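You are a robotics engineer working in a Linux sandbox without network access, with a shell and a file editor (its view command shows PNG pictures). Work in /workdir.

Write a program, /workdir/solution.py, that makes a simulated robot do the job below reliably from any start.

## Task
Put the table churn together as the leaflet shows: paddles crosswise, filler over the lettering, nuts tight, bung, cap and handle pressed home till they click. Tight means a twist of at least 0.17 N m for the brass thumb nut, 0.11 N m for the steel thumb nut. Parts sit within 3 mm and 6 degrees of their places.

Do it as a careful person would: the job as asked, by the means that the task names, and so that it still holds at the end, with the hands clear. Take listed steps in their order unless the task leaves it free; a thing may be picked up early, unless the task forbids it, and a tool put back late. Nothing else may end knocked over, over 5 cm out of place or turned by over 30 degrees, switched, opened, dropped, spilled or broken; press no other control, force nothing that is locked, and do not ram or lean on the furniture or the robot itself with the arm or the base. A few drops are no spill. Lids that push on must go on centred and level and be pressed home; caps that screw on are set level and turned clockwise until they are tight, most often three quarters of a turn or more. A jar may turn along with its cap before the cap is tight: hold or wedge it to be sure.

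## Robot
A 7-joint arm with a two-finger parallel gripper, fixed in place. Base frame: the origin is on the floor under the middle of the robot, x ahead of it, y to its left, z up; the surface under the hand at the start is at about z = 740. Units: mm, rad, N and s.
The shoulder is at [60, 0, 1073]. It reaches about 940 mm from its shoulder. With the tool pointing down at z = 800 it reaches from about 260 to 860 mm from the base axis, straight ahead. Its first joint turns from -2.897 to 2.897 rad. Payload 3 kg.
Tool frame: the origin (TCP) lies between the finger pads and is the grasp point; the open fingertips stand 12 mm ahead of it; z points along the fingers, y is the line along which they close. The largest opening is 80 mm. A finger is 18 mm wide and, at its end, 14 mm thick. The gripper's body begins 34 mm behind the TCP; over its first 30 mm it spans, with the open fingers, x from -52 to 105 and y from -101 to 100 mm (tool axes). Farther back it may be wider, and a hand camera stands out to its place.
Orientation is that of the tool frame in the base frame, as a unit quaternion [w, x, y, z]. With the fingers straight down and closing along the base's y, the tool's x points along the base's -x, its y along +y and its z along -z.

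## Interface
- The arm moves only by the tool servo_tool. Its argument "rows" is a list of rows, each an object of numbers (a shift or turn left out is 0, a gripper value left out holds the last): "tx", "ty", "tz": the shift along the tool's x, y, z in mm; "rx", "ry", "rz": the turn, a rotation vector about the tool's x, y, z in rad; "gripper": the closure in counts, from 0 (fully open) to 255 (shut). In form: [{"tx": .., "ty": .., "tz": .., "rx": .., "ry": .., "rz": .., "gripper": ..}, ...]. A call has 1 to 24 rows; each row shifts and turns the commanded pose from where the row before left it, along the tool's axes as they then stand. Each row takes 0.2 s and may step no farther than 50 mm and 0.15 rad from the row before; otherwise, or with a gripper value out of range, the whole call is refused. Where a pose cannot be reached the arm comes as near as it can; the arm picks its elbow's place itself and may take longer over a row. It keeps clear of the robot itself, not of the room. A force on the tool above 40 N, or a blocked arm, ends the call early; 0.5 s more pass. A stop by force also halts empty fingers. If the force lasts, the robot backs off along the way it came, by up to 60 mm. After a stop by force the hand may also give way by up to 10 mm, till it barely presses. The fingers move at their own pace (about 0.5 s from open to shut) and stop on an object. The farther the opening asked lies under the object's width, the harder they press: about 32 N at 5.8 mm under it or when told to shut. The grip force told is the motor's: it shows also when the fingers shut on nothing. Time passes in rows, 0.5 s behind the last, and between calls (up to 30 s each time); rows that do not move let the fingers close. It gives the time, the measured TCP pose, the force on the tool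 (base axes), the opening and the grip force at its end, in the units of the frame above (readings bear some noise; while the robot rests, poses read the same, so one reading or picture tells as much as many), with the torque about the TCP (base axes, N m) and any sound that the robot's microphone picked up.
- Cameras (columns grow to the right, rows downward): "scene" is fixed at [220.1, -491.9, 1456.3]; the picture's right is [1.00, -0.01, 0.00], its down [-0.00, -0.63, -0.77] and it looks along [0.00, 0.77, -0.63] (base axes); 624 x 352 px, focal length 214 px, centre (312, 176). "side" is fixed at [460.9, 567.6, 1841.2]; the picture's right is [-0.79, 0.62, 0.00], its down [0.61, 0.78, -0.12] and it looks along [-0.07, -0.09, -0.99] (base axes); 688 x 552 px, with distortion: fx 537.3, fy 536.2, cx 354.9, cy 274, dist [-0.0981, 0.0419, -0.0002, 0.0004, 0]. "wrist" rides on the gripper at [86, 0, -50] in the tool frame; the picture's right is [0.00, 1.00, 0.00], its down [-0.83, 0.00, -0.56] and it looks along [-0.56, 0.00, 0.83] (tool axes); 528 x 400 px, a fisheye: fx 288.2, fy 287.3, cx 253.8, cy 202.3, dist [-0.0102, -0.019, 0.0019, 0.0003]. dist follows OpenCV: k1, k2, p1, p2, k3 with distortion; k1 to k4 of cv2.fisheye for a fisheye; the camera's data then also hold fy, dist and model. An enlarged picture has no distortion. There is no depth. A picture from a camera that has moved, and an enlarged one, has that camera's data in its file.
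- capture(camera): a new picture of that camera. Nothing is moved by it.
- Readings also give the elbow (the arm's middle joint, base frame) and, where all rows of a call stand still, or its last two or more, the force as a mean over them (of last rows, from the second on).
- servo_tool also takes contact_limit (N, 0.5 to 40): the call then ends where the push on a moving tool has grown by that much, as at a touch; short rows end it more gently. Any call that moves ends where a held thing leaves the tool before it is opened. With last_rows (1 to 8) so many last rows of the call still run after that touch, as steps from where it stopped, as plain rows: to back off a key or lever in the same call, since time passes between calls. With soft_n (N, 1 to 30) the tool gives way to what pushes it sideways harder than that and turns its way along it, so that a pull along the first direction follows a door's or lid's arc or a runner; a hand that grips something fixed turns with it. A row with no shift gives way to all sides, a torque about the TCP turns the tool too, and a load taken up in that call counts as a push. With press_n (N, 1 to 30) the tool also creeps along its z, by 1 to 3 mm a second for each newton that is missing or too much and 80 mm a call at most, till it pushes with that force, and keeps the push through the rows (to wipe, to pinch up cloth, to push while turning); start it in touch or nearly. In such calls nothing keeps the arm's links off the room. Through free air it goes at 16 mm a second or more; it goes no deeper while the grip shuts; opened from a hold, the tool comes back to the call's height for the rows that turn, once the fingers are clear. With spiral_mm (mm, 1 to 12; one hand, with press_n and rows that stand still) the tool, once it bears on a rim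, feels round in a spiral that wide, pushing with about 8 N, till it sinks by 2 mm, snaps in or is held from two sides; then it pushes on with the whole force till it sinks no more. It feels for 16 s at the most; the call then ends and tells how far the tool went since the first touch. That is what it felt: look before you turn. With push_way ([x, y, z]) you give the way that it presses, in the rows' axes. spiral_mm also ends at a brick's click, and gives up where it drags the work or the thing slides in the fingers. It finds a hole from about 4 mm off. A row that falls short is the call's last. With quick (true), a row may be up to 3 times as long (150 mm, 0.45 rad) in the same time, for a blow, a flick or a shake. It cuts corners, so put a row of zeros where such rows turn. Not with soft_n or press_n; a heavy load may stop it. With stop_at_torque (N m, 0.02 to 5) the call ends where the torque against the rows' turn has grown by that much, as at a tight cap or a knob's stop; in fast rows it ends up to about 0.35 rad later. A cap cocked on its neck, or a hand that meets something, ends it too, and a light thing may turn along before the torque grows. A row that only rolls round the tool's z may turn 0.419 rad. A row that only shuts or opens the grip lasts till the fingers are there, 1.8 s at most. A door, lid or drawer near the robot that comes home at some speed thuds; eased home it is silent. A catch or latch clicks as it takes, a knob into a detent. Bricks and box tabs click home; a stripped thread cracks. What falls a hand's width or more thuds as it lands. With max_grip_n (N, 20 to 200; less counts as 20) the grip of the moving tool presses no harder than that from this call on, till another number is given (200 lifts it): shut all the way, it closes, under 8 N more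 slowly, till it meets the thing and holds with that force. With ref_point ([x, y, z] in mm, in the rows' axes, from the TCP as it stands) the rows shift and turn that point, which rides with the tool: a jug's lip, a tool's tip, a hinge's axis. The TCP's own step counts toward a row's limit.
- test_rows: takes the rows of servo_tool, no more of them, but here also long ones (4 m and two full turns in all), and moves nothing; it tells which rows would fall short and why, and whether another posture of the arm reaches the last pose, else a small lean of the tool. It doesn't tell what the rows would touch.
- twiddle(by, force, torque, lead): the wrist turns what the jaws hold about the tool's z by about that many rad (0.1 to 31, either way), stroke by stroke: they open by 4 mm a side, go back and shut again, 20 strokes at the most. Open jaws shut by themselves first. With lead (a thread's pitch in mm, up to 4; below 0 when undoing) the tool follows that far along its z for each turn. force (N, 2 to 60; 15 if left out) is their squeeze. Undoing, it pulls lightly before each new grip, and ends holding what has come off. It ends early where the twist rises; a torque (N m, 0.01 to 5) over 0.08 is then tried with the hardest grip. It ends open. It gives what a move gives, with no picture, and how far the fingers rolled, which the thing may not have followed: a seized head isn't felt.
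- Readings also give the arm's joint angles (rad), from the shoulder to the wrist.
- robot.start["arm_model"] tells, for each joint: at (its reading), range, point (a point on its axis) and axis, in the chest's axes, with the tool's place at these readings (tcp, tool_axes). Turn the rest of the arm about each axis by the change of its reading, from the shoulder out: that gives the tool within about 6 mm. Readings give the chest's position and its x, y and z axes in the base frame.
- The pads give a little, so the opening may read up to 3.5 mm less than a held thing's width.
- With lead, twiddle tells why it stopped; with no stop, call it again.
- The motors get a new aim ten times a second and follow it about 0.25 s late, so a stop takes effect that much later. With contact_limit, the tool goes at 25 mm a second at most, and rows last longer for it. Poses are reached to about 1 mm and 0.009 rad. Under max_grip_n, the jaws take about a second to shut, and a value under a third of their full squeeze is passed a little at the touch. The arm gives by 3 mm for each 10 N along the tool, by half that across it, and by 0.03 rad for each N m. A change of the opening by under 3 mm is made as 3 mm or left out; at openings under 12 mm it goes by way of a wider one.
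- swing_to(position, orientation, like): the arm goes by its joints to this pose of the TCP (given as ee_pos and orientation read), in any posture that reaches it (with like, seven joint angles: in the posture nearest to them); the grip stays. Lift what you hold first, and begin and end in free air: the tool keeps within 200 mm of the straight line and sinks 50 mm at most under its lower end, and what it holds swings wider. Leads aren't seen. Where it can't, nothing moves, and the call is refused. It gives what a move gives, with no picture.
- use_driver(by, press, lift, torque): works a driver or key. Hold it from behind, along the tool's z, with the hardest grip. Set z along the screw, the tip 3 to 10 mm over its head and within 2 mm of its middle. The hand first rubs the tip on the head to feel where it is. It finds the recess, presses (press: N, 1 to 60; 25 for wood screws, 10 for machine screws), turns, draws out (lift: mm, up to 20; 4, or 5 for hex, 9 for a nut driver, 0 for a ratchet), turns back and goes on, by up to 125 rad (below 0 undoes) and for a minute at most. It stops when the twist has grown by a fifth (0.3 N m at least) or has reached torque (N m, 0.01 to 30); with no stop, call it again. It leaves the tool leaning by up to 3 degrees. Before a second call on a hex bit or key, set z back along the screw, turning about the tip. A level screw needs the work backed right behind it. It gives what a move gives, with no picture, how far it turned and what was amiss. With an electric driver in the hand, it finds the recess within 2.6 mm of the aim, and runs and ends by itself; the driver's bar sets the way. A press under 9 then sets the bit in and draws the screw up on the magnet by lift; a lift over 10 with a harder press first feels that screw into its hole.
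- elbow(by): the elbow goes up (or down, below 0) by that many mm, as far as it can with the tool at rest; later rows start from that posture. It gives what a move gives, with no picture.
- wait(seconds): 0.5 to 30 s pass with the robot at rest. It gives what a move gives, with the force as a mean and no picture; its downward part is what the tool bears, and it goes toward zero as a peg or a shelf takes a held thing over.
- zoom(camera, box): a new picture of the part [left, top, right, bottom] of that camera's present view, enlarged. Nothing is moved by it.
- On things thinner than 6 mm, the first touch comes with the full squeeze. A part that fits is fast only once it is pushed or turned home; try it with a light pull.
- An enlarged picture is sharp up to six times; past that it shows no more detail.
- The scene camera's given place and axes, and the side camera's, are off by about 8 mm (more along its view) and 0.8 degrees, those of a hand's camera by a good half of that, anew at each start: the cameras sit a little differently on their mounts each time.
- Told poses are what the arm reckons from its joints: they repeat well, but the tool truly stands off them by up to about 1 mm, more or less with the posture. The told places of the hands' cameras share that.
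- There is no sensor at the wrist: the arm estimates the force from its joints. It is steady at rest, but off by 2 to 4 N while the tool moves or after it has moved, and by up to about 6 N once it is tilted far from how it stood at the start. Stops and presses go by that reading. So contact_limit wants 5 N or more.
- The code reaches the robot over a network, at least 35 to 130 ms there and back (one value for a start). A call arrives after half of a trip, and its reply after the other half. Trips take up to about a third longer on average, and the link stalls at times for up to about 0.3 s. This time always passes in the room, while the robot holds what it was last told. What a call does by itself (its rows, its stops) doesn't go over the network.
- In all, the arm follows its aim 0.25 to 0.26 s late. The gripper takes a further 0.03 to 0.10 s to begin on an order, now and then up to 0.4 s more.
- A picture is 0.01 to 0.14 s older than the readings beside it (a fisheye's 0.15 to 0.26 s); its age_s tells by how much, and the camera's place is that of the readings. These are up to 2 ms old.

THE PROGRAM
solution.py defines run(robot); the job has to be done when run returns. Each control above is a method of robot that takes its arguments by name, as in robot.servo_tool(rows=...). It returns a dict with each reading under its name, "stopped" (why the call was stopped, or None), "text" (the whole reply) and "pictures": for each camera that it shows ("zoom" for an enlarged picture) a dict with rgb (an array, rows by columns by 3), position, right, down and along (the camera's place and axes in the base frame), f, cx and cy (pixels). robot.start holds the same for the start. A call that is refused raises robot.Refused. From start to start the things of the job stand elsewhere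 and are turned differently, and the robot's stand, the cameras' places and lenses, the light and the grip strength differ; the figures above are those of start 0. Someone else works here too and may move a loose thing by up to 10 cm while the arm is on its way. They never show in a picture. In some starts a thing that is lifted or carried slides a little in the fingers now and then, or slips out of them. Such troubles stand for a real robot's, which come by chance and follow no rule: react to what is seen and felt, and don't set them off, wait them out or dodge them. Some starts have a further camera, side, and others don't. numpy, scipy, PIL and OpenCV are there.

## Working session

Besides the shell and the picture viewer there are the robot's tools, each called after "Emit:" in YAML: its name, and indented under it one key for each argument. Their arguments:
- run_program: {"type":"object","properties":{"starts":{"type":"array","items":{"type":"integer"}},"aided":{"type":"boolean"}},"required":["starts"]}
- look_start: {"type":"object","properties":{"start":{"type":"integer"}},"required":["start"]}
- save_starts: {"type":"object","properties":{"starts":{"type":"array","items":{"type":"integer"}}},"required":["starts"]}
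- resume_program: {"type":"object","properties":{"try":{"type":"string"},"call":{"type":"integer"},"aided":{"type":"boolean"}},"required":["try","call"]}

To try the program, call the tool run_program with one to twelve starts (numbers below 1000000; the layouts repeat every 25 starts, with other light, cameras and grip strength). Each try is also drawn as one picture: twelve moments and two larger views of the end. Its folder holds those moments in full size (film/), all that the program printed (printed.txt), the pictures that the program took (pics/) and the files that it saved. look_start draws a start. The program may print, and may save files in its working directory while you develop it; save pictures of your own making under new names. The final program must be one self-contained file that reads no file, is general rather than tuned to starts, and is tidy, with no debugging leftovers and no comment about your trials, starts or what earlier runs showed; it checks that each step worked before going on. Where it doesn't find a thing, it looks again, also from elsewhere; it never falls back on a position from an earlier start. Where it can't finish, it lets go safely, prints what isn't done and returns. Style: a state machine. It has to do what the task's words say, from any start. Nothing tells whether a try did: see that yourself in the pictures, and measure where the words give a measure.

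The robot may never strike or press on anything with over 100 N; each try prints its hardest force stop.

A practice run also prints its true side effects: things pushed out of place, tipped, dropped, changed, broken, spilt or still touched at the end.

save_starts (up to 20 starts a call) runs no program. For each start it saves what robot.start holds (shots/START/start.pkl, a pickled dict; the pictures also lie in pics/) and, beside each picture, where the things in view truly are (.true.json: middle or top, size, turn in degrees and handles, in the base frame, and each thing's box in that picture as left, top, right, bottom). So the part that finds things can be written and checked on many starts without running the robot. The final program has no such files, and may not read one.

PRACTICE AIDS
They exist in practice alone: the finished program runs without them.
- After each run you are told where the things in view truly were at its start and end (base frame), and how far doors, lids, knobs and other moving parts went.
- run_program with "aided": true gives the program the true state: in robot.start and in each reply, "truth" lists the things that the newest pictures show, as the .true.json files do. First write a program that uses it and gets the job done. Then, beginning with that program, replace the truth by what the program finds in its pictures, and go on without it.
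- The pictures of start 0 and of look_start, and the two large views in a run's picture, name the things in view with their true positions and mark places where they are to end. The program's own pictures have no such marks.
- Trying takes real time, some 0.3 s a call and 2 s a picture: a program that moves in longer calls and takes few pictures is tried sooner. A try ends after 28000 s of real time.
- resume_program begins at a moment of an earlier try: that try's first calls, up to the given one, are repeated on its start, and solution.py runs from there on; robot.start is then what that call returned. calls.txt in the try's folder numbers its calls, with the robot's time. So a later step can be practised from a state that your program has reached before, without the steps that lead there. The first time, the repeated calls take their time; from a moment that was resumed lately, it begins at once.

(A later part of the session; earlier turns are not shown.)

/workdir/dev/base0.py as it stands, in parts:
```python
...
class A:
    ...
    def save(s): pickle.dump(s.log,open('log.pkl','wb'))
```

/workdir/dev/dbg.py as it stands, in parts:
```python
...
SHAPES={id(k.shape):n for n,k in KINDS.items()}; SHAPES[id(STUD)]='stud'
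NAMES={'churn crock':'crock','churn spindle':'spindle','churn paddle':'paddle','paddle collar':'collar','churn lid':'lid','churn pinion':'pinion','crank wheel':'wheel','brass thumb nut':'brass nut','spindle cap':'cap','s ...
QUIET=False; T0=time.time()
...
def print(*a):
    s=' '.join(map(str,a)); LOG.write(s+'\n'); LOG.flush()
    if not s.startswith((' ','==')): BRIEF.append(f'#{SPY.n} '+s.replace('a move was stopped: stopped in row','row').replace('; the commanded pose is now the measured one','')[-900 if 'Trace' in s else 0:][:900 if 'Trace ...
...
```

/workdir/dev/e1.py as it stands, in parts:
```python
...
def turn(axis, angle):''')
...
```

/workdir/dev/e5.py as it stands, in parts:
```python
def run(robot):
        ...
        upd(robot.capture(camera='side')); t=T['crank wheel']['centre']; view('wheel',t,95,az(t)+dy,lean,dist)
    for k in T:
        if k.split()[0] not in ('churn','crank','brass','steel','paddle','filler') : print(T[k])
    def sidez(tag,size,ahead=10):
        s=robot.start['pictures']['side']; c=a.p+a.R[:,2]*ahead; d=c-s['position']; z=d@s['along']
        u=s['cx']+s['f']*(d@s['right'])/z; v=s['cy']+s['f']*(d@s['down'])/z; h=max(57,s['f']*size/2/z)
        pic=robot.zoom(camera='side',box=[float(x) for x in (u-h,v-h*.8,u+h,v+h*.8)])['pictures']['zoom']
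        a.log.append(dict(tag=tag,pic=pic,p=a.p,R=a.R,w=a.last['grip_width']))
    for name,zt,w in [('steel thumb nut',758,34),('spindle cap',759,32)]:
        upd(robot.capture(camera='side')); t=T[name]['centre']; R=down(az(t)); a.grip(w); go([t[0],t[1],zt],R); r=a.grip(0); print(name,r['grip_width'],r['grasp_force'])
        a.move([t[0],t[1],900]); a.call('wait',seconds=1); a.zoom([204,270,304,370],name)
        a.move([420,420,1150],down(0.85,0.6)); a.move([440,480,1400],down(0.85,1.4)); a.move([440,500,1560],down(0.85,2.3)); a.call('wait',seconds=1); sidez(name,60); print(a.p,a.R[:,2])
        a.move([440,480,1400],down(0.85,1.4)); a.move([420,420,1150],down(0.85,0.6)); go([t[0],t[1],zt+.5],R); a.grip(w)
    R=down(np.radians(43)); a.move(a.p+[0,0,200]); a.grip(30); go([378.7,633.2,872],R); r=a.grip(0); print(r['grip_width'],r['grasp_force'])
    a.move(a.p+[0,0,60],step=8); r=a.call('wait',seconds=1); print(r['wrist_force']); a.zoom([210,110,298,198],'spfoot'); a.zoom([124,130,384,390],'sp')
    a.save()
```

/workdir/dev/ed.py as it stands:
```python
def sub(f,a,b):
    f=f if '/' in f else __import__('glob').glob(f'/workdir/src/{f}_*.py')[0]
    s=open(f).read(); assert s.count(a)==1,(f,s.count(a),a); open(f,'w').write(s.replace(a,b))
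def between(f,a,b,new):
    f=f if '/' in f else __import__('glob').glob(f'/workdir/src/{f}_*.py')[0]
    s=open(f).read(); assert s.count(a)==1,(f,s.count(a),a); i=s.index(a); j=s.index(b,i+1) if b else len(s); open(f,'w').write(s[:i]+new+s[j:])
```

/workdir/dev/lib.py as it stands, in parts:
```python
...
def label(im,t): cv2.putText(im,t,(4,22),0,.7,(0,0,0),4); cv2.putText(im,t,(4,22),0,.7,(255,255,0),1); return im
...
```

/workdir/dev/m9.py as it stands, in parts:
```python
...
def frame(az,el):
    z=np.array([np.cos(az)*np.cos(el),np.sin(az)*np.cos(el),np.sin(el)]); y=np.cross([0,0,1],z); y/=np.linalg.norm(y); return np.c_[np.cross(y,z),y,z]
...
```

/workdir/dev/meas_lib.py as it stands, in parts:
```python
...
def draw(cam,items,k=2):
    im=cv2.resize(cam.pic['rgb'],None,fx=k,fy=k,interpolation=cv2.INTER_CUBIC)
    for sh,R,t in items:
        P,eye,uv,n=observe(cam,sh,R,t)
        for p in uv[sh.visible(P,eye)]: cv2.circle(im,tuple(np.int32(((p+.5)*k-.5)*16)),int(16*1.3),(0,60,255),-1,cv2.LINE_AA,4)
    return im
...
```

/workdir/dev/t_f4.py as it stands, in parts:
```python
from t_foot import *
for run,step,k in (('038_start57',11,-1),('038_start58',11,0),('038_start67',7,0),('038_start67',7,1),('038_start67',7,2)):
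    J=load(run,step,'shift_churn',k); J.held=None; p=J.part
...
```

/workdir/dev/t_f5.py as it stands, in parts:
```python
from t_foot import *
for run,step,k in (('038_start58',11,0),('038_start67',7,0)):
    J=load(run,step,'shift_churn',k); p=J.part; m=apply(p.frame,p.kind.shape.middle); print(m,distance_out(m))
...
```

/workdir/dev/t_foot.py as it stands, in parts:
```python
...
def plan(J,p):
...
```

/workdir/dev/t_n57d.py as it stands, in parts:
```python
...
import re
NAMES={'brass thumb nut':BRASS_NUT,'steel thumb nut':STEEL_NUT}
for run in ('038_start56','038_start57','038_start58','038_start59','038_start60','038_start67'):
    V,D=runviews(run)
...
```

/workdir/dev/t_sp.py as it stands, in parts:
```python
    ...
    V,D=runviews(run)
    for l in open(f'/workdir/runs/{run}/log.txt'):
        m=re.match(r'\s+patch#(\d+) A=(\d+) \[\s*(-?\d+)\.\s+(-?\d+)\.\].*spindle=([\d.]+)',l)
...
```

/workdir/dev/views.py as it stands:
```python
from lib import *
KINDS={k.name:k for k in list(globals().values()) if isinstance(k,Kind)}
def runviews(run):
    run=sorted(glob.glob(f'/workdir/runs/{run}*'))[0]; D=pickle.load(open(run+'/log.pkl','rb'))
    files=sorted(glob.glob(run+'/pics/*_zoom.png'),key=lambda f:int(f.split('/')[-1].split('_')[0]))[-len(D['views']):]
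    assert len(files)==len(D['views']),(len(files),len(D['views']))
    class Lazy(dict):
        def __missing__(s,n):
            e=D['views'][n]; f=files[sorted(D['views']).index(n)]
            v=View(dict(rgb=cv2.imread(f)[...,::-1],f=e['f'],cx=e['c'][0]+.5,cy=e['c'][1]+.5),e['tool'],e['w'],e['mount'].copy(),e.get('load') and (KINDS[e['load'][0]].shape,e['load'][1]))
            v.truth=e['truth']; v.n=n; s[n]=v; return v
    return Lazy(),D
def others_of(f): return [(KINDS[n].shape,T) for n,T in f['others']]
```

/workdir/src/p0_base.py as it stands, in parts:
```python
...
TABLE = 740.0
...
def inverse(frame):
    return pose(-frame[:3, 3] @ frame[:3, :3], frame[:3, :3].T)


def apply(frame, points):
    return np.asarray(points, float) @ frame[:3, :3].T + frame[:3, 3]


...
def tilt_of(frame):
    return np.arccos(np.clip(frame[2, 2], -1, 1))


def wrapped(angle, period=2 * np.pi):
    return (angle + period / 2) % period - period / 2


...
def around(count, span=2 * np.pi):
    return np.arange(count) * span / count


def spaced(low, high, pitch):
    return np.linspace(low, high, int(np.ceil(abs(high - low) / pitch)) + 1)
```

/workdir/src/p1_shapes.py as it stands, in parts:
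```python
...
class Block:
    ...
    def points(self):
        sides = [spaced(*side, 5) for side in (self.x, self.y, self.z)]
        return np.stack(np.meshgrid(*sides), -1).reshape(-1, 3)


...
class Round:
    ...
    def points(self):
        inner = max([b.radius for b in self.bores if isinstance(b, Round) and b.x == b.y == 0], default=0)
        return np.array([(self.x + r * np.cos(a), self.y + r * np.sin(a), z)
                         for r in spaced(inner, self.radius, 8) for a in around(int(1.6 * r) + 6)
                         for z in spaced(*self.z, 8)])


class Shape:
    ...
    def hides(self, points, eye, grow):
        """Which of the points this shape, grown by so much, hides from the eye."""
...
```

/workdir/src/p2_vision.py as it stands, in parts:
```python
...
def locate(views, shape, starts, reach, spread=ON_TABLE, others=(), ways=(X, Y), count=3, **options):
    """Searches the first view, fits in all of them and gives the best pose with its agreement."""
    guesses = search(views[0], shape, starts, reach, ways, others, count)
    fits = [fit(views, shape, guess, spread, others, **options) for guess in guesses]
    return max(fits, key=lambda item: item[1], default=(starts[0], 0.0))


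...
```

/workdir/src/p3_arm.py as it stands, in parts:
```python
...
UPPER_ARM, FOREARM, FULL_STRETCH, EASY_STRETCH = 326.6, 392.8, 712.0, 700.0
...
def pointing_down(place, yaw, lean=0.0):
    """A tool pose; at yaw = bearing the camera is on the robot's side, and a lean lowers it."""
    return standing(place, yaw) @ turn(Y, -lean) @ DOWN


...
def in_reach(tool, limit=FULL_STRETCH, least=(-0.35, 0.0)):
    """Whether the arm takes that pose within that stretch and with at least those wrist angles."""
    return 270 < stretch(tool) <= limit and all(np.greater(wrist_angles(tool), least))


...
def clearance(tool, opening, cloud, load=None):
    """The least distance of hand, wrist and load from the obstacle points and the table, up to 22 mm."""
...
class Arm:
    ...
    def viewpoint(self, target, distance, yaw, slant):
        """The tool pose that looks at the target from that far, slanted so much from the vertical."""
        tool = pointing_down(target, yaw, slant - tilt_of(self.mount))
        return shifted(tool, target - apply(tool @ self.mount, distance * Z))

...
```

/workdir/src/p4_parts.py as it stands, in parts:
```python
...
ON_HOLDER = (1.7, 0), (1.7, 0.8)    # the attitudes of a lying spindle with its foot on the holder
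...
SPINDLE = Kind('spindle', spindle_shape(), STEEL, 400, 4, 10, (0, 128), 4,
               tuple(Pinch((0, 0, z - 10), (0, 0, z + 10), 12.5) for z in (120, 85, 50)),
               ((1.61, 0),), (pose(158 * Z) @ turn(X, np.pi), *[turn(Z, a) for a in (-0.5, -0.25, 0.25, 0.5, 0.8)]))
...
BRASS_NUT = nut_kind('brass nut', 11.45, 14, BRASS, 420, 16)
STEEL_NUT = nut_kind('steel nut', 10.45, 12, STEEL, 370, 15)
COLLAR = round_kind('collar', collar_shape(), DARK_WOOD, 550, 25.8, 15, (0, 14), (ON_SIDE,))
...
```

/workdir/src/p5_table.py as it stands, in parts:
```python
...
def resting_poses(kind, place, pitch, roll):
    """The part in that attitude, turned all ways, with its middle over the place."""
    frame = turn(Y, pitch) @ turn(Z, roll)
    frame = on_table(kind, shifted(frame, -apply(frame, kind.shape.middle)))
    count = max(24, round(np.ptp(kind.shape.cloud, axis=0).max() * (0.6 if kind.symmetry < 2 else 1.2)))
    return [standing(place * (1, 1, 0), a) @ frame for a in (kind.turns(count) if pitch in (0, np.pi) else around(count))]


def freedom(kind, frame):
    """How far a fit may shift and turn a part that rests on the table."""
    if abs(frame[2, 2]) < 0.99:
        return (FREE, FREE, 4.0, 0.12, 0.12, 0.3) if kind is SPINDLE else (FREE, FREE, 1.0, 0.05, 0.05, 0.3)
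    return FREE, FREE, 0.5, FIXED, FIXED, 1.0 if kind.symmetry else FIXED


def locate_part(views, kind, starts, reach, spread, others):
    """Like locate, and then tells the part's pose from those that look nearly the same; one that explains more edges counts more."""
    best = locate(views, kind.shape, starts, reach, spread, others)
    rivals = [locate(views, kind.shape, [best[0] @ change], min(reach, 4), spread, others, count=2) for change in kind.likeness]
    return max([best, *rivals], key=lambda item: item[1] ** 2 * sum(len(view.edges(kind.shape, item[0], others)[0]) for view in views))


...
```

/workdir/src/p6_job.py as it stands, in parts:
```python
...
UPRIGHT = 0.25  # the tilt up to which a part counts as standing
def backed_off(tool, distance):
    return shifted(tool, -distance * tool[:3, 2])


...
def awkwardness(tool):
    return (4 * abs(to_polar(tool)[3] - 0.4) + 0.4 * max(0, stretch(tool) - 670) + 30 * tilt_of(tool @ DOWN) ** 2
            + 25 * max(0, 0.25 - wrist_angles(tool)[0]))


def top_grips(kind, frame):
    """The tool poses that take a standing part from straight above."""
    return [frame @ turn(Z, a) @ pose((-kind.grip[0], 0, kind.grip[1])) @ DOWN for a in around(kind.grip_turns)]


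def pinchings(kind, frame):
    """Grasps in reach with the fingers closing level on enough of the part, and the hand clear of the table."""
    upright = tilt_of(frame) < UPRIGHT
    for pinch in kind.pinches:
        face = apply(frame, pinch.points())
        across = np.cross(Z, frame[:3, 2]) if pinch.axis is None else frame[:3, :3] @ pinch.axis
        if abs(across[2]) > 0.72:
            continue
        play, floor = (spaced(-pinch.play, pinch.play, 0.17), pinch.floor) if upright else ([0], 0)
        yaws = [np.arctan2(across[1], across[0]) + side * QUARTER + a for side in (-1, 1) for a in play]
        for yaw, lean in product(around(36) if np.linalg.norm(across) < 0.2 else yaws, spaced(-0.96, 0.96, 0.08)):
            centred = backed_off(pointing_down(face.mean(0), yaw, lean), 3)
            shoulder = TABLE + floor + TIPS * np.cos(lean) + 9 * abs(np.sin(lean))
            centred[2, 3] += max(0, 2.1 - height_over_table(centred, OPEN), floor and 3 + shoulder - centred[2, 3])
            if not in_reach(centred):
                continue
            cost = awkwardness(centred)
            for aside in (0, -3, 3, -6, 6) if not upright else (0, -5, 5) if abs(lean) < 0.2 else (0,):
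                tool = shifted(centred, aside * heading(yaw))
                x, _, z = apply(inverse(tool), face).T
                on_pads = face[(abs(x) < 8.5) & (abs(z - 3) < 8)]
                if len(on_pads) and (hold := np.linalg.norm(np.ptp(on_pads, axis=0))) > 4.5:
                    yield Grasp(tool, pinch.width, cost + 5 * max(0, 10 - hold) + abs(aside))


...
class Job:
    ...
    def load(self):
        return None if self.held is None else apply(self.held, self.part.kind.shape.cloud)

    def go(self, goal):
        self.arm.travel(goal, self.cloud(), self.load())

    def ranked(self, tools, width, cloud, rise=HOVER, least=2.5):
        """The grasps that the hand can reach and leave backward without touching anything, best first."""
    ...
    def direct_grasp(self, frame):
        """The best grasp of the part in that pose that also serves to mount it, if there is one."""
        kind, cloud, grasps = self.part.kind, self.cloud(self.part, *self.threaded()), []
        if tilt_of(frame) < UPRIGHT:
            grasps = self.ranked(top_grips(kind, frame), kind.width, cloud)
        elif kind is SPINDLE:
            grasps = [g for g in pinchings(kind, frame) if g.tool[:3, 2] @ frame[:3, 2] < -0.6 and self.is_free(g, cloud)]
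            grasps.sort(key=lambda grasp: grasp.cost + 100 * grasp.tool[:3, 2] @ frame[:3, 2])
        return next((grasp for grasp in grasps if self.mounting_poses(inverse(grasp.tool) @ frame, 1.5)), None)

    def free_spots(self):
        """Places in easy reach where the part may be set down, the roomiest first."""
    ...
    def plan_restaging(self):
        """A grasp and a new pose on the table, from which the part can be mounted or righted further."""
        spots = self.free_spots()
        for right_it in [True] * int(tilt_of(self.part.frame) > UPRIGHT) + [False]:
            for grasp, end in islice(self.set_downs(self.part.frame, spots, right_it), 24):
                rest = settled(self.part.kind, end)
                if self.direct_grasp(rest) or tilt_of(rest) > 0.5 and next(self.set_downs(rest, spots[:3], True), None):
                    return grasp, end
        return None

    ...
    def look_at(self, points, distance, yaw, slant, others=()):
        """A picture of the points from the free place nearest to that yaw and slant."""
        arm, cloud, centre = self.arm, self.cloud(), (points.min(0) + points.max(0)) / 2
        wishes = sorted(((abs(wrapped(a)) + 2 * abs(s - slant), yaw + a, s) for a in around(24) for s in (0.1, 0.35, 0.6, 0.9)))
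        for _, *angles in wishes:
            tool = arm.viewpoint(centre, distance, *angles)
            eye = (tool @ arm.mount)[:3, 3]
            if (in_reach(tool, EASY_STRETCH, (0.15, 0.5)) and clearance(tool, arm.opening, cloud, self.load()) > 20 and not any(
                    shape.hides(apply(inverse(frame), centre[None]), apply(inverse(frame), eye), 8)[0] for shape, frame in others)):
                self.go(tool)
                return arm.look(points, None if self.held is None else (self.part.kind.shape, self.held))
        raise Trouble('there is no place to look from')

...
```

```bash
cd /workdir; for s in 51 61 63; do echo "--- $s"; grep -v "hardest press" runs/039_start$s/log.txt | awk '/spindle: DROP/{f=1} f' | grep -v " wait \| swing_to \|servo_tool  \[0\]" | cut -c1-150 | grep -v "== recover\|== survey" | head -32; done
```

```text
--- 51
spindle: DROP
   fit#125 crock 0.73 [501.31 382.6  740.38] yaw -31.6 tilt 0.0 (0.3s)
   fit#128 spindle holder 0.58 [501.41 597.99 740.9 ] yaw 46.0 tilt 0.0 (0.2s)
   fit#128 spindle 0.19 [502.57 597.47 744.38] yaw 115.4 tilt 5.7 (3.9s)
   fit#128 spindle 0.21 [501.2  598.8  744.54] yaw 102.8 tilt 8.0 (9.9s)
   fit#133 spindle 0.20 [500.73 384.42 748.78] yaw 16.5 tilt 5.4 (5.3s)
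   fit#133 spindle 0.22 [503.47 383.14 748.23] yaw -28.6 tilt 12.9 (12.3s)
   confirm#141 spindle 0.28 [552. 691. 743.] tilt 72
   confirm#150 spindle 0.36 [785. 434. 740.] tilt 95
   confirm#156 spindle 0.31 [557. 719. 741.] tilt 93
   patch#138 A=384 [558. 432.] ('brass thumb nut', 53) [ 0.28  0.42 -1.13] spindle=0.22/t1.6 9.9s
   patch#141 A=88 [523. 640.] ('churn spindle', 41) [0.02 0.02 0.05] spindle=0.41/t1.9 9.9s
   patch#147 A=80 [459. 620.] ('churn pinion', 23) [ 0.03 -0.01 -0.42] spindle=0.63/t1.6 10.1s
   patch#150 A=1072 [841. 388.] ('crank wheel', 167) [0.03 0.02 0.08] spindle=0.51/t1.6 10.3s
   patch#156 A=1192 [548. 663.] ('churn spindle', 73) [0.03 0.02 0.1 ] spindle=0.44/t1.5 9.8s
== shift_churn [spindle] call 159 t=400 wall=484
   fit#162 crock 0.74 [501.58 383.   740.31] yaw -31.7 tilt 0.0 (0.3s)
spindle: there is no way to take the part and mount it
   fit#198 crock 0.73 [501.38 382.81 740.27] yaw -31.7 tilt 0.0 (0.3s)
   fit#201 spindle holder 0.50 [501.52 597.83 741.47] yaw 45.7 tilt 0.0 (0.2s)
   fit#201 spindle 0.17 [502.83 597.58 744.47] yaw 62.5 tilt 3.0 (3.8s)
   fit#201 spindle 0.18 [502.35 598.38 743.98] yaw 80.7 tilt 6.5 (9.7s)
   fit#206 spindle 0.17 [500.85 381.92 748.29] yaw -31.4 tilt 4.6 (4.7s)
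   fit#206 spindle 0.21 [501.05 384.15 748.19] yaw -30.0 tilt 12.4 (12.2s)
   confirm#214 spindle 0.30 [558. 702. 748.] tilt 97
   confirm#220 spindle 0.37 [821. 444. 759.] tilt 93
   confirm#229 spindle 0.35 [594. 617. 752.] tilt 100
   patch#211 A=320 [565. 426.] ('brass thumb nut', 48) [-0.07  0.17 -0.58] spindle=0.23/t1.7 9.5s
   patch#214 A=100 [514. 649.] ('churn spindle', 48) [0.02 0.02 0.18] spindle=0.43/t1.5 9.9s
   patch#220 A=1376 [844. 389.] ('crank wheel', 171) [ 0.05  0.06 -0.12] spindle=0.52/t1.6 10.0s
   patch#226 A=180 [567. 425.] ('brass thumb nut', 47) [ 0.01  0.08 -0.4 ] spindle=0.24/t1.7 9.4s
   patch#229 A=1208 [550. 661.] ('churn spindle', 73) [ 0.01  0.11 -0.5 ] spindle=0.46/t1.7 9.9s
--- 61
spindle: DROP
   fit#127 crock 0.75 [538.29 425.94 740.58] yaw -96.4 tilt 0.0 (0.3s)
   fit#130 spindle holder 0.61 [416.04 551.38 740.05] yaw 29.7 tilt 0.0 (0.3s)
   fit#130 spindle 0.08 [415.27 551.09 744.38] yaw 74.1 tilt 5.7 (5.1s)
   fit#130 spindle 0.10 [414.66 551.6  744.63] yaw 25.5 tilt 12.3 (12.6s)
   fit#135 spindle 0.14 [536.91 427.25 748.32] yaw -77.1 tilt 4.0 (4.4s)
   fit#135 spindle 0.15 [538.95 426.78 748.13] yaw -32.8 tilt 12.1 (11.5s)
   confirm#143 spindle 0.26 [797. 542. 753.] tilt 101
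   confirm#149 spindle 0.36 [508. 744. 746.] tilt 88
   patch#140 A=152 [433. 511.] ('spindle holder', 44) [ 0.03  0.02 -0.22] spindle=0.68/t1.7 9.8s
   patch#143 A=1132 [757. 495.] ('churn lid', 188) [0.02 0.01 0.09] spindle=0.42/t1.8 10.4s
   patch#149 A=1048 [478. 781.] ('churn pinion', 123) [ 0.12  0.16 -0.15] spindle=0.42/t1.5 10.4s
== shift_churn [spindle] call 152 t=358 wall=421
   fit#155 crock 0.74 [538.04 425.91 740.44] yaw -96.3 tilt 0.0 (0.3s)
   #156 servo_tool  [170] p=[546.7, 453.4, 1007.7] F=[-0.2, -0.1, 0.2] M=[-0.27, -0.13, 0.01] w=26.3  
   #161 servo_tool  [255] p=[546.8, 504.3, 840.8] F=[1.5, -0.2, 2.4] M=[-0.25, 0.14, 0.17] w=17.9  
   #163 servo_tool  [170] p=[545.7, 484.0, 840.7] F=[1.2, 0.1, 1.8] M=[-0.22, -0.15, -0.1] w=26.9  
   fit#167 crock 0.76 [536.61 406.55 740.5 ] yaw -96.6 tilt 0.0 (0.2s)
== restage [spindle] call 167 t=389 wall=448
   #168 servo_tool  [186] p=[521.2, 430.3, 1007.5] F=[-2.2, 1.1, 0.8] M=[-0.05, -0.36, 0.03] w=21.8  
   fit#171 spindle 0.62 [431.48 534.91 763.26] yaw -78.8 tilt 97.7 (0.3s)
   fit#171 spindle 0.42 [458.31 384.55 737.7 ] yaw 98.8 tilt 78.8 (0.1s)
   fit#171 spindle 0.60 [431.38 534.88 763.3 ] yaw -81.4 tilt 97.7 (0.1s)
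   fit#171 spindle 0.60 [431.38 534.88 763.29] yaw -81.2 tilt 97.7 (0.1s)
   fit#171 spindle 0.63 [431.48 534.89 763.32] yaw -78.7 tilt 97.7 (0.1s)
   fit#171 spindle 0.63 [431.48 534.88 763.33] yaw -78.5 tilt 97.7 (0.1s)
   fit#171 spindle 0.39 [431.32 534.85 763.41] yaw -13.3 tilt 98.0 (0.1s)
   #178 servo_tool  [255] p=[440.1, 487.7, 758.4] F=[-0.9, -0.3, 0.7] M=[-0.16, -0.32, -0.02] w=9.9  
   #180 servo_tool   p=[439.8, 487.3, 888.7] F=[-0.8, -0.4, 0.9] M=[0.03, -0.19, 0.03] w=0.0 {'heard': 'thud'} stopped in row 6: the held thing left t
spindle: the part has slipped out of the fingers
   #182 servo_tool  [186] p=[439.7, 487.4, 888.8] F=[-0.8, -0.3, 0.9] M=[0.01, -0.19, 0.02] w=22.0  
   fit#215 crock 0.74 [536.8  406.72 740.51] yaw -96.6 tilt 0.0 (0.3s)
--- 63
spindle: DROP
   fit#124 crock 0.75 [395.72 523.44 740.36] yaw -45.1 tilt 0.0 (0.3s)
   fit#126 spindle holder 0.44 [453.8  642.82 740.04] yaw 79.2 tilt 0.0 (0.3s)
   fit#126 spindle 0.32 [453.19 643.24 744.63] yaw 94.4 tilt 5.1 (4.6s)
   fit#126 spindle 0.61 [453.48 641.65 745.  ] yaw 93.9 tilt 7.9 (11.8s)
== restage [spindle] call 128 t=267 wall=315
   #129 servo_tool  [186] p=[473.3, 632.2, 999.1] F=[-0.4, -0.4, -0.3] M=[0.07, 0.22, 0.02] w=21.2  
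   fit#132 spindle holder 0.59 [454.87 642.56 739.54] yaw 78.8 tilt 0.0 (0.2s)
   fit#132 spindle 0.55 [454.24 642.25 744.04] yaw 94.1 tilt 6.7 (4.1s)
   #135 servo_tool  [255] p=[457.2, 655.4, 866.1] F=[-0.1, 0.2, -1.4] M=[-0.32, 0.26, -0.14] w=9.9  
   fit#140 spindle 0.69 [628.99  52.42 771.42] yaw 36.1 tilt 7.9 (0.1s)
   held True [-2.485e+01  3.000e-02 -1.191e+02] yaw 0.9 tilt 12.4 rot [0.054 0.002 0.215] moved [-0.62 -0.92 -1.24]
   #142 servo_tool {'contact_limit': 5}  p=[641.8, 60.2, 861.0] F=[0.4, 0.3, 1.1] M=[-0.22, 0.34, -0.04] w=9.9  stopped in row 12: TOUCH
   #144 servo_tool  [186] p=[642.1, 59.4, 862.0] F=[0.7, 0.4, -0.1] M=[-0.21, 0.3, -0.19] w=22.0  
== pick [spindle] call 146 t=328 wall=371
   #147 servo_tool  [194] p=[641.4, 57.5, 917.2] F=[1.2, -1.0, -0.2] M=[-0.06, 0.35, -0.02] w=19.1  
   fit#149 spindle holder 0.00 [454.87 642.56 739.54] yaw 62.8 tilt 0.0 (0.1s)
spindle: the part is not where it was seen
   #151 servo_tool  [194] p=[637.4, 58.4, 913.4] F=[0.2, -0.6, -0.4] M=[-0.09, 0.11, -0.24] w=19.1  
   fit#187 crock 0.73 [395.57 523.73 740.28] yaw -45.1 tilt 0.0 (0.3s)
   fit#189 spindle holder 0.45 [454.87 645.05 741.  ] yaw 65.0 tilt 0.0 (0.3s)
   fit#189 spindle 0.07 [455.04 647.31 744.47] yaw 137.8 tilt 5.3 (4.5s)
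   fit#189 spindle 0.09 [451.92 646.51 744.9 ] yaw 126.4 tilt 13.4 (11.4s)
   fit#195 spindle 0.09 [394.33 522.98 748.42] yaw -12.4 tilt 3.9 (4.8s)
   fit#195 spindle 0.14 [394.44 525.13 748.16] yaw 16.4 tilt 14.0 (11.7s)
   confirm#201 spindle 0.43 [683. 130. 751.] tilt 92
   confirm#207 spindle 0.30 [683. 129. 751.] tilt 94
   confirm#213 spindle 0.28 [682. 134. 742.] tilt 91
   confirm#219 spindle 0.26 [667. 640. 758.] tilt 91
   confirm#225 spindle 0.24 [660. 700. 745.] tilt 102
   patch#201 A=2628 [680. 132.] ('churn spindle', 4) [ 0.02 -0.   -0.55] spindle=0.36/t1.6 10.4s
   patch#207 A=1616 [660. 122.] ('churn spindle', 24) [ 0.01  0.   -0.44] spindle=0.37/t1.7 10.1s
```

```bash
cd /workdir; grep -v "hardest press" runs/039_start61/log.txt | awk '/has slipped/{f=1} f' | grep -v " wait \| swing_to \|servo_tool  \[0\]" | cut -c1-130 | grep -v "== recover\|== survey\|fit#.* spindle 0\.[0-4]" | head -50; cd dev; cat > t_s39.py <<'E'
from real import *
from views import runviews
ims=[]
for run,ns in (('039_start51',(128,147)),('039_start63',(201,204))):
    V,D=runviews(run)
    for n in ns:
        v=V[n]; print(n,[(t['centre'],t.get('tilt'),t['yaw']) for t in v.truth if 'churn spindle' in t['name']]); ims.append(label(np.uint8(v.image).copy(),f'{run[-2:]} {n}'))
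ims+=[cv2.imread(f'/workdir/runs/039_start{s}/p{n:04d}.jpg')[...,::-1].copy() for s,n in ((51,147),(63,201))]
save('../pics/m.png',ims,3,480)
E
python3 t_s39.py
```

```text
spindle: the part has slipped out of the fingers
   #182 servo_tool  [186] p=[439.7, 487.4, 888.8] F=[-0.8, -0.3, 0.9] M=[0.01, -0.19, 0.02] w=22.0  
   fit#215 crock 0.74 [536.8  406.72 740.51] yaw -96.6 tilt 0.0 (0.3s)
   fit#218 spindle holder 0.55 [415.99 551.3  740.32] yaw 29.7 tilt 0.0 (0.3s)
   confirm#231 spindle 0.34 [708. 541. 730.] tilt 77
   confirm#237 spindle 0.28 [509. 749. 731.] tilt 99
   patch#228 A=188 [401. 593.] ('spindle holder', 45) [ 0.05  0.03 -0.3 ] spindle=0.70/t1.6 10.0s
   patch#231 A=1244 [753. 496.] ('churn lid', 189) [ 0.02  0.02 -0.  ] spindle=0.49/t1.8 10.5s
   patch#237 A=964 [478. 784.] ('churn pinion', 125) [ 0.02  0.05 -0.2 ] spindle=0.44/t1.7 10.0s
== shift_churn [spindle] call 240 t=584 wall=657
   fit#243 crock 0.75 [536.45 406.42 740.49] yaw -96.6 tilt 0.0 (0.2s)
   #244 servo_tool  [170] p=[516.8, 426.8, 1006.7] F=[-0.2, 0.0, 0.5] M=[-0.12, -0.17, -0.16] w=26.9  
   #249 servo_tool  [255] p=[545.7, 485.0, 840.3] F=[0.4, -1.3, -0.1] M=[0.09, 0.3, 0.05] w=17.9  
   #252 servo_tool  [170] p=[610.7, 407.9, 841.3] F=[1.5, -1.5, 0.8] M=[-0.12, 0.1, 0.01] w=26.9  
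   fit#256 crock 0.67 [600.47 330.29 740.33] yaw -97.2 tilt 0.0 (0.2s)
== pick [spindle] call 256 t=642 wall=722
   #257 servo_tool  [186] p=[573.5, 335.6, 1007.8] F=[-1.4, -0.2, 0.4] M=[-0.02, -0.14, -0.12] w=21.8  
spindle: there is no place to look from
   #259 servo_tool  [186] p=[573.5, 335.6, 1007.8] F=[-1.4, -0.1, 0.3] M=[-0.03, -0.12, -0.1] w=21.8  
   fit#294 crock 0.76 [600.66 330.4  740.37] yaw -97.1 tilt 0.0 (0.2s)
   fit#298 spindle holder 0.60 [415.64 551.18 739.37] yaw 29.9 tilt 0.0 (0.3s)
   confirm#313 spindle 0.27 [794. 542. 753.] tilt 102
   confirm#322 spindle 0.31 [517. 729. 747.] tilt 96
   patch#308 A=360 [437. 500.] ('churn spindle', 42) [ 0.04  0.02 -0.34] spindle=0.66/t1.6 10.5s
   patch#310 A=356 [406. 597.] ('spindle holder', 47) [ 0.05  0.05 -0.35] spindle=0.73/t1.6 10.3s
   patch#313 A=1128 [757. 493.] ('churn lid', 187) [0.02 0.02 0.  ] spindle=0.42/t1.8 10.4s
   patch#319 A=132 [402. 596.] ('spindle holder', 47) [ 0.03  0.01 -0.32] spindle=0.73/t1.6 10.5s
   patch#322 A=896 [479. 781.] ('churn pinion', 122) [ 0.02  0.02 -0.02] spindle=0.42/t1.7 10.5s
== pick [spindle] call 325 t=853 wall=964
   #326 servo_tool  [186] p=[428.4, 665.0, 989.6] F=[0.9, -0.4, 1.1] M=[-0.07, -0.01, -0.13] w=21.8  
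spindle: there is no place to look from
   #328 servo_tool  [186] p=[428.4, 665.0, 989.6] F=[1.0, -0.3, 1.0] M=[-0.06, -0.01, -0.13] w=21.8  
   fit#362 crock 0.70 [600.36 330.46 740.44] yaw -97.0 tilt 0.0 (0.3s)
   fit#366 spindle holder 0.54 [416.05 551.43 740.47] yaw 29.8 tilt 0.0 (0.3s)
   confirm#387 spindle 0.26 [796. 543. 754.] tilt 100
   confirm#393 spindle 0.38 [509. 744. 746.] tilt 88
   patch#380 A=72 [443. 485.] ('churn spindle', 58) [ 0.04  0.   -0.44] spindle=0.63/t1.6 10.1s
   patch#382 A=148 [434. 508.] ('churn spindle', 33) [ 0.03  0.01 -0.37] spindle=0.64/t1.6 10.1s
   patch#384 A=192 [402. 597.] ('spindle holder', 48) [ 0.03  0.01 -0.41] spindle=0.71/t1.6 10.2s
   patch#387 A=280 [771. 501.] ('churn lid', 196) [0.01 0.02 0.04] spindle=0.42/t1.8 10.3s
   patch#393 A=1160 [481. 782.] ('churn pinion', 123) [ 0.02  0.03 -0.1 ] spindle=0.43/t1.5 10.6s
== pick [spindle] call 396 t=1079 wall=1196
   #397 servo_tool  [186] p=[415.8, 688.1, 979.6] F=[0.9, -0.6, 0.0] M=[-0.03, -0.11, -0.02] w=21.8  
spindle: there is no place to look from
   #399 servo_tool  [186] p=[415.8, 688.1, 979.7] F=[1.0, -0.8, 0.2] M=[-0.01, -0.1, -0.02] w=21.8  
   fit#432 crock 0.74 [600.19 330.5  740.53] yaw -97.0 tilt 0.0 (0.2s)
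   fit#436 spindle holder 0.52 [416.07 551.27 740.76] yaw 29.7 tilt 0.0 (0.3s)
   confirm#454 spindle 0.28 [796. 541. 755.] tilt 102
   confirm#460 spindle 0.33 [524. 723. 743.] tilt 87
   patch#449 A=76 [538. 369.] ('churn crock', 73) [-0.08  0.15 -0.48] spindle=0.23/t1.7 9.7s
128 [([509.0, 601.0, 764.0], 90, -15.0)]
147 [([509.0, 601.0, 764.0], 90, -15.0)]
201 [([683.0, 129.0, 747.0], 92, 118.0)]
204 [([683.0, 129.0, 747.0], 92, 118.0)]
```

View /workdir/pics/m.png

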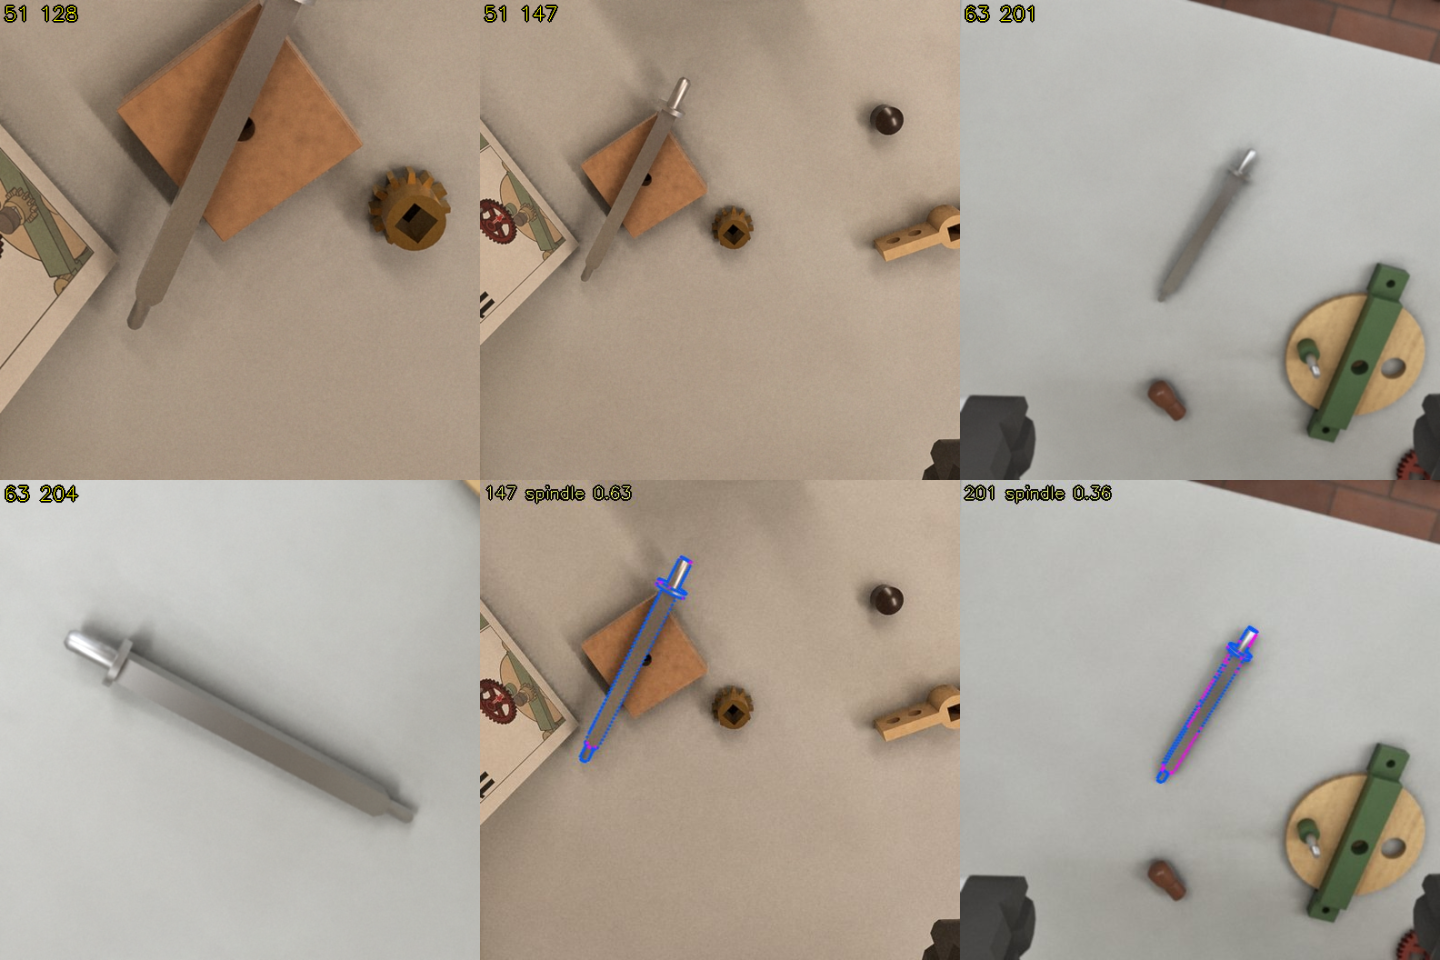

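```bash
cd /workdir/dev; python3 - <<'E'
from ed import *
between('p6','''        for yaw, lean in product(around(36) if np''','''            shoulder = TABLE''','''        ways = product(around(36) if np.linalg.norm(across) < 0.2 else yaws, spaced(-0.96, 0.96, 0.08), (3,) if upright else (3, 9))
        for yaw, lean, short in ways:
            centred = backed_off(pointing_down(face.mean(0), yaw, lean), short)
''')
sub('p6',"            cost = awkwardness(centred)\n","            cost = awkwardness(centred) + 3 * short\n")
between('p6','''        if tilt_of(frame) < UPRIGHT:
            grasps = self.ranked(top_grips''','''        elif kind is SPINDLE:''','''        if tilt_of(frame) < UPRIGHT:
            for lean in (0, -0.25, 0.25) if kind is SPINDLE else (0,):
                grasps += self.ranked([tool @ turn(Y, lean) for tool in top_grips(kind, frame)], kind.width, cloud)
''')
sub('p6','''        spots = self.free_spots()
        for right_it''','''        if self.part.kind is SPINDLE and tilt_of(self.part.frame) < 0.5:
            return None
        spots = self.free_spots()
        for right_it''')
between('p6','''        """A picture of the points from the free place''','''                self.go(tool)''','''        """A picture of the points from the free place nearest to that yaw and slant, if possible past the others."""
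        arm, cloud, centre = self.arm, self.cloud(), (points.min(0) + points.max(0)) / 2
        wishes = sorted(((abs(wrapped(a)) + 2 * abs(s - slant), yaw + a, s) for a in around(24) for s in (0.1, 0.35, 0.6, 0.9)))
        for blinds, (_, *angles) in product((others, ()), wishes):
            tool = arm.viewpoint(centre, distance, *angles)
            eye = (tool @ arm.mount)[:3, 3]
            if (in_reach(tool, EASY_STRETCH, (0.15, 0.5)) and clearance(tool, arm.opening, cloud, self.load()) > 20 and not any(
                    shape.hides(apply(inverse(frame), centre[None]), apply(inverse(frame), eye), 8)[0] for shape, frame in blinds)):
''')
E
cat > t_s39b.py <<'E'
from t_foot import *
J=load('039_start51',0,'shift_churn',0); J.held=None; print(J.part.frame.round(2)); print(plan(J,J.part))
J=load('039_start63',0,'restage',0); J.held=None; print(plan(J,J.part))
V,D=runviews('039_start63')
for ns in ((201,),(204,),(201,204),(207,),(207,210)):
  vs=[V[n] for n in ns]; out=[]
  for roll in (0,.2,.4,.6,.8,1.0,1.2,1.4):
    R=resting_poses(SPINDLE,np.array([683,129,740.]),1.61,roll)
    T,s=locate(vs,SPINDLE.shape,R,4,freedom(SPINDLE,R[0])); out.append(f'{s:.2f}/{apply(T,SPINDLE.shape.middle)[2]:.0f}/{np.arctan2(T[2,1],-T[2,0]):.2f}')
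  print(ns,out)
R=resting_poses(SPINDLE,np.array([683,129,740.]),1.61,0); vs=[V[201],V[204]]
T,s=locate(vs,SPINDLE.shape,R,4,freedom(SPINDLE,R[0])); save('../pics/m.png',[draw(v,[(SPINDLE.shape,T)],1.4) for v in vs],2)
E
python3 t_s39b.py
```

```text
[[ 0.0000e+00 -9.7000e-01  2.6000e-01  4.8856e+02]
 [ 0.0000e+00  2.6000e-01  9.7000e-01  5.3010e+02]
 [-1.0000e+00  0.0000e+00  0.0000e+00  7.6179e+02]
 [ 0.0000e+00  0.0000e+00  0.0000e+00  1.0000e+00]]
(['FAIL'], '41s')
(['ok 0.1'], '0s')
(201,) ['0.33/747/0.13', '0.34/749/0.48', '0.34/749/0.50', '0.34/751/0.51', '0.33/749/0.55', '0.33/749/0.58', '0.30/749/1.64', '0.31/743/1.38']
(204,) ['0.58/745/-0.00', '0.58/745/0.00', '0.58/745/0.00', '0.46/745/0.95', '0.47/748/0.97', '0.45/747/0.97', '0.46/746/0.97', '0.58/745/1.57']
(201, 204) ['0.31/748/0.13', '0.26/745/0.07', '0.28/749/0.51', '0.26/751/0.37', '0.29/749/0.51', '0.25/751/0.64', '0.25/751/1.23', '0.25/748/1.60']
(207,) ['0.36/746/0.11', '0.34/750/0.49', '0.35/751/0.52', '0.35/751/0.57', '0.35/750/0.61', '0.31/766/1.02', '0.31/756/1.29', '0.35/757/1.39']
(207, 210) ['0.30/745/-0.11', '0.28/749/0.17', '0.30/752/0.26', '0.31/749/0.50', '0.30/750/0.51', '0.24/750/1.04', '0.26/746/1.34', '0.26/747/1.44']
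```

View /workdir/pics/m.png

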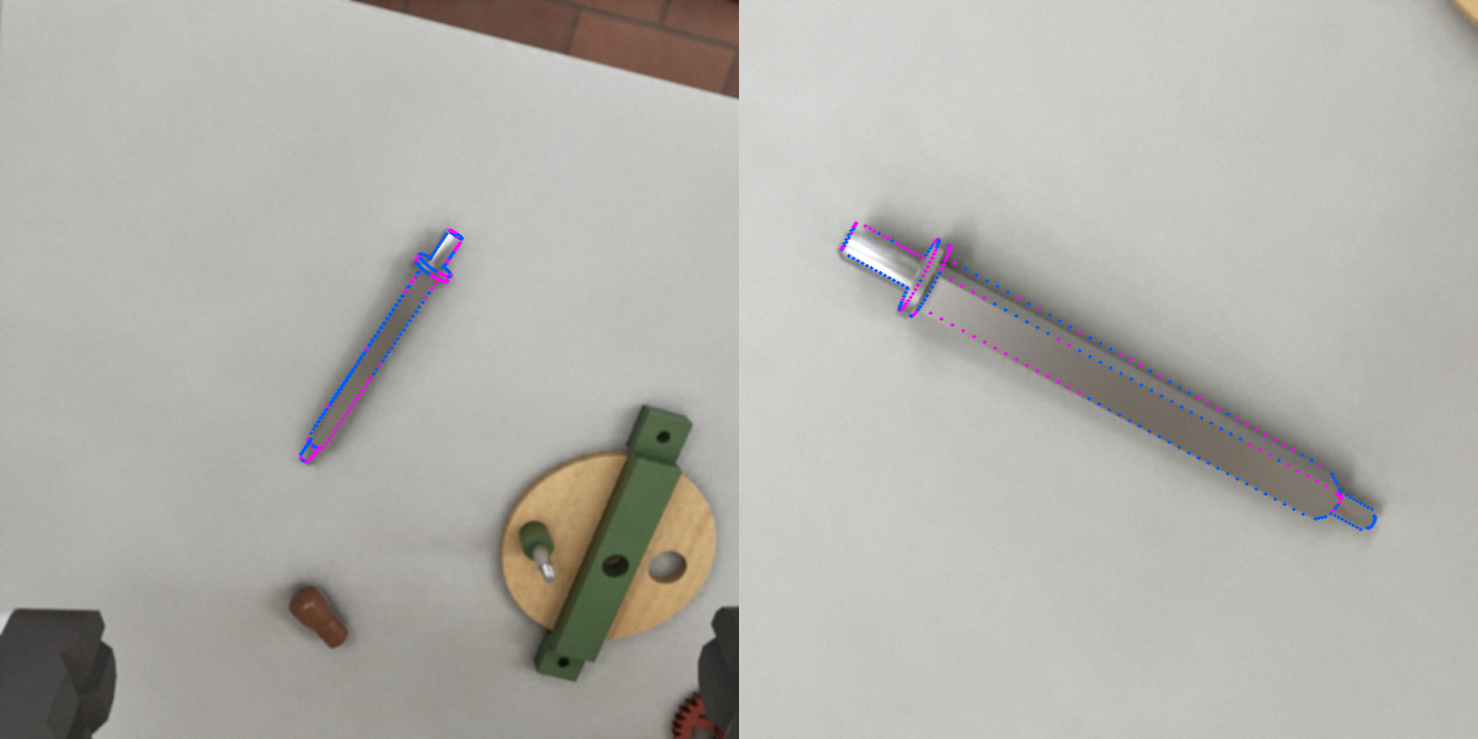

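```bash
cd /workdir/dev; cat > t_conf.py <<'E'
from views import *
import re
NAMES={'churn spindle':'spindle','spindle cap':'cap','steel thumb nut':'steel nut','filler bung':'bung','churn pinion':'pinion','crank handle':'handle','crank wheel':'wheel','churn lid':'lid'}
for run,limit in (('039_start51',5),('039_start61',6),('039_start63',10),('038_start57',5),('038_start58',5),('038_start59',6),('038_start67',4),('038_start56',6)):
    V,D=runviews(run); ns=sorted(D['views'])
    L=re.findall(r'confirm#(\d+) ([a-z ]+) ([\d.]+) \[([^\]]*)\]',open(f'/workdir/runs/{run}/log.txt').read())[:limit]
    for n,name,s,c in L:
        n=int(n); k=KINDS[name]; c=np.array([float(x) for x in c.split()]); v,o=V[n],V[ns[ns.index(n)+1]]
        true=any(NAMES.get(t['name'])==name and np.linalg.norm(t['centre'][:2]-c[:2])<8 for t in v.truth+o.truth)
        atts=(ON_HOLDER if k is SPINDLE else ((0,0),))+k.falls
        T,a=max((locate_part([v],k,R,8,freedom(k,R[0]),[]) for R in (resting_poses(k,c,*x) for x in atts)),key=lambda x:x[1])
        w=np.median(v.image.reshape(-1,3),0); j=locate_part([v,o],k,[T],2,freedom(k,T),[])[1]; b=locate_part([o],k,[T],4,freedom(k,T),[])[1]
        print(run[-2:],n,name,true,f'first {a:.2f} joint {j:.2f} second {b:.2f} logged {s}',flush=True)
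E
timeout 550 python3 t_conf.py
```

```text
51 141 spindle False first 0.44 joint 0.30 second 0.17 logged 0.28
51 150 spindle False first 0.56 joint 0.36 second 0.30 logged 0.36
51 156 spindle False first 0.50 joint 0.32 second 0.16 logged 0.31
51 214 spindle False first 0.49 joint 0.32 second 0.18 logged 0.30
51 220 spindle False first 0.45 joint 0.32 second 0.30 logged 0.37
61 143 spindle False first 0.45 joint 0.30 second 0.20 logged 0.26
61 149 spindle False first 0.45 joint 0.36 second 0.43 logged 0.36
61 231 spindle False first 0.51 joint 0.34 second 0.19 logged 0.34
61 237 spindle False first 0.45 joint 0.35 second 0.43 logged 0.28
61 313 spindle False first 0.45 joint 0.28 second 0.18 logged 0.27
61 322 spindle False first 0.43 joint 0.30 second 0.37 logged 0.31
63 201 spindle True first 0.36 joint 0.28 second 0.30 logged 0.43
63 207 spindle True first 0.37 joint 0.42 second 0.52 logged 0.30
63 213 spindle True first 0.35 joint 0.28 second 0.58 logged 0.28
63 219 spindle False first 0.46 joint 0.27 second 0.15 logged 0.26
63 225 spindle False first 0.51 joint 0.32 second 0.20 logged 0.24
63 268 steel nut False first 0.54 joint 0.34 second 0.23 logged 0.33
63 274 steel nut True first 0.53 joint 0.35 second 0.53 logged 0.35
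63 283 steel nut False first 0.37 joint 0.31 second 0.21 logged 0.34
63 289 steel nut True first 0.53 joint 0.44 second 0.53 logged 0.44
63 298 steel nut False first 0.45 joint 0.27 second 0.21 logged 0.25
57 811 steel nut True first 0.59 joint 0.49 second 0.61 logged 0.43
57 963 steel nut False first 0.64 joint 0.51 second 0.60 logged 0.44
57 1145 steel nut False first 0.46 joint 0.30 second 0.35 logged 0.17
58 817 steel nut True first 0.66 joint 0.57 second 0.62 logged 0.48
58 864 steel nut True first 0.64 joint 0.42 second 0.65 logged 0.35
58 952 steel nut True first 0.66 joint 0.64 second 0.64 logged 0.49
58 999 steel nut True first 0.67 joint 0.63 second 0.64 logged 0.50
58 1044 steel nut True first 0.69 joint 0.42 second 0.64 logged 0.37
59 671 cap True first 0.63 joint 0.69 second 0.69 logged 0.32
59 677 cap True first 0.65 joint 0.65 second 0.79 logged 0.33
59 685 cap False first 0.51 joint 0.36 second 0.30 logged 0.27
59 731 cap True first 0.66 joint 0.60 second 0.78 logged 0.30
59 737 cap True first 0.65 joint 0.70 second 0.79 logged 0.33
59 745 cap False first 0.53 joint 0.39 second 0.31 logged 0.22
67 591 bung False first 0.48 joint 0.34 second 0.31 logged 0.33
67 642 bung False first 0.45 joint 0.33 second 0.26 logged 0.28
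67 693 bung False first 0.48 joint 0.34 second 0.32 logged 0.31
67 752 bung False first 0.48 joint 0.32 second 0.33 logged 0.31
56 556 cap False first 0.46 joint 0.34 second 0.32 logged 0.26
56 644 cap False first 0.37 joint 0.24 second 0.17 logged 0.27
56 690 cap False first 0.45 joint 0.36 second 0.38 logged 0.26
56 817 cap False first 0.42 joint 0.23 second 0.55 logged 0.21
56 823 cap False first 0.47 joint 0.43 second 0.33 logged 0.24
56 909 cap False first 0.46 joint 0.42 second 0.39 logged 0.26
```

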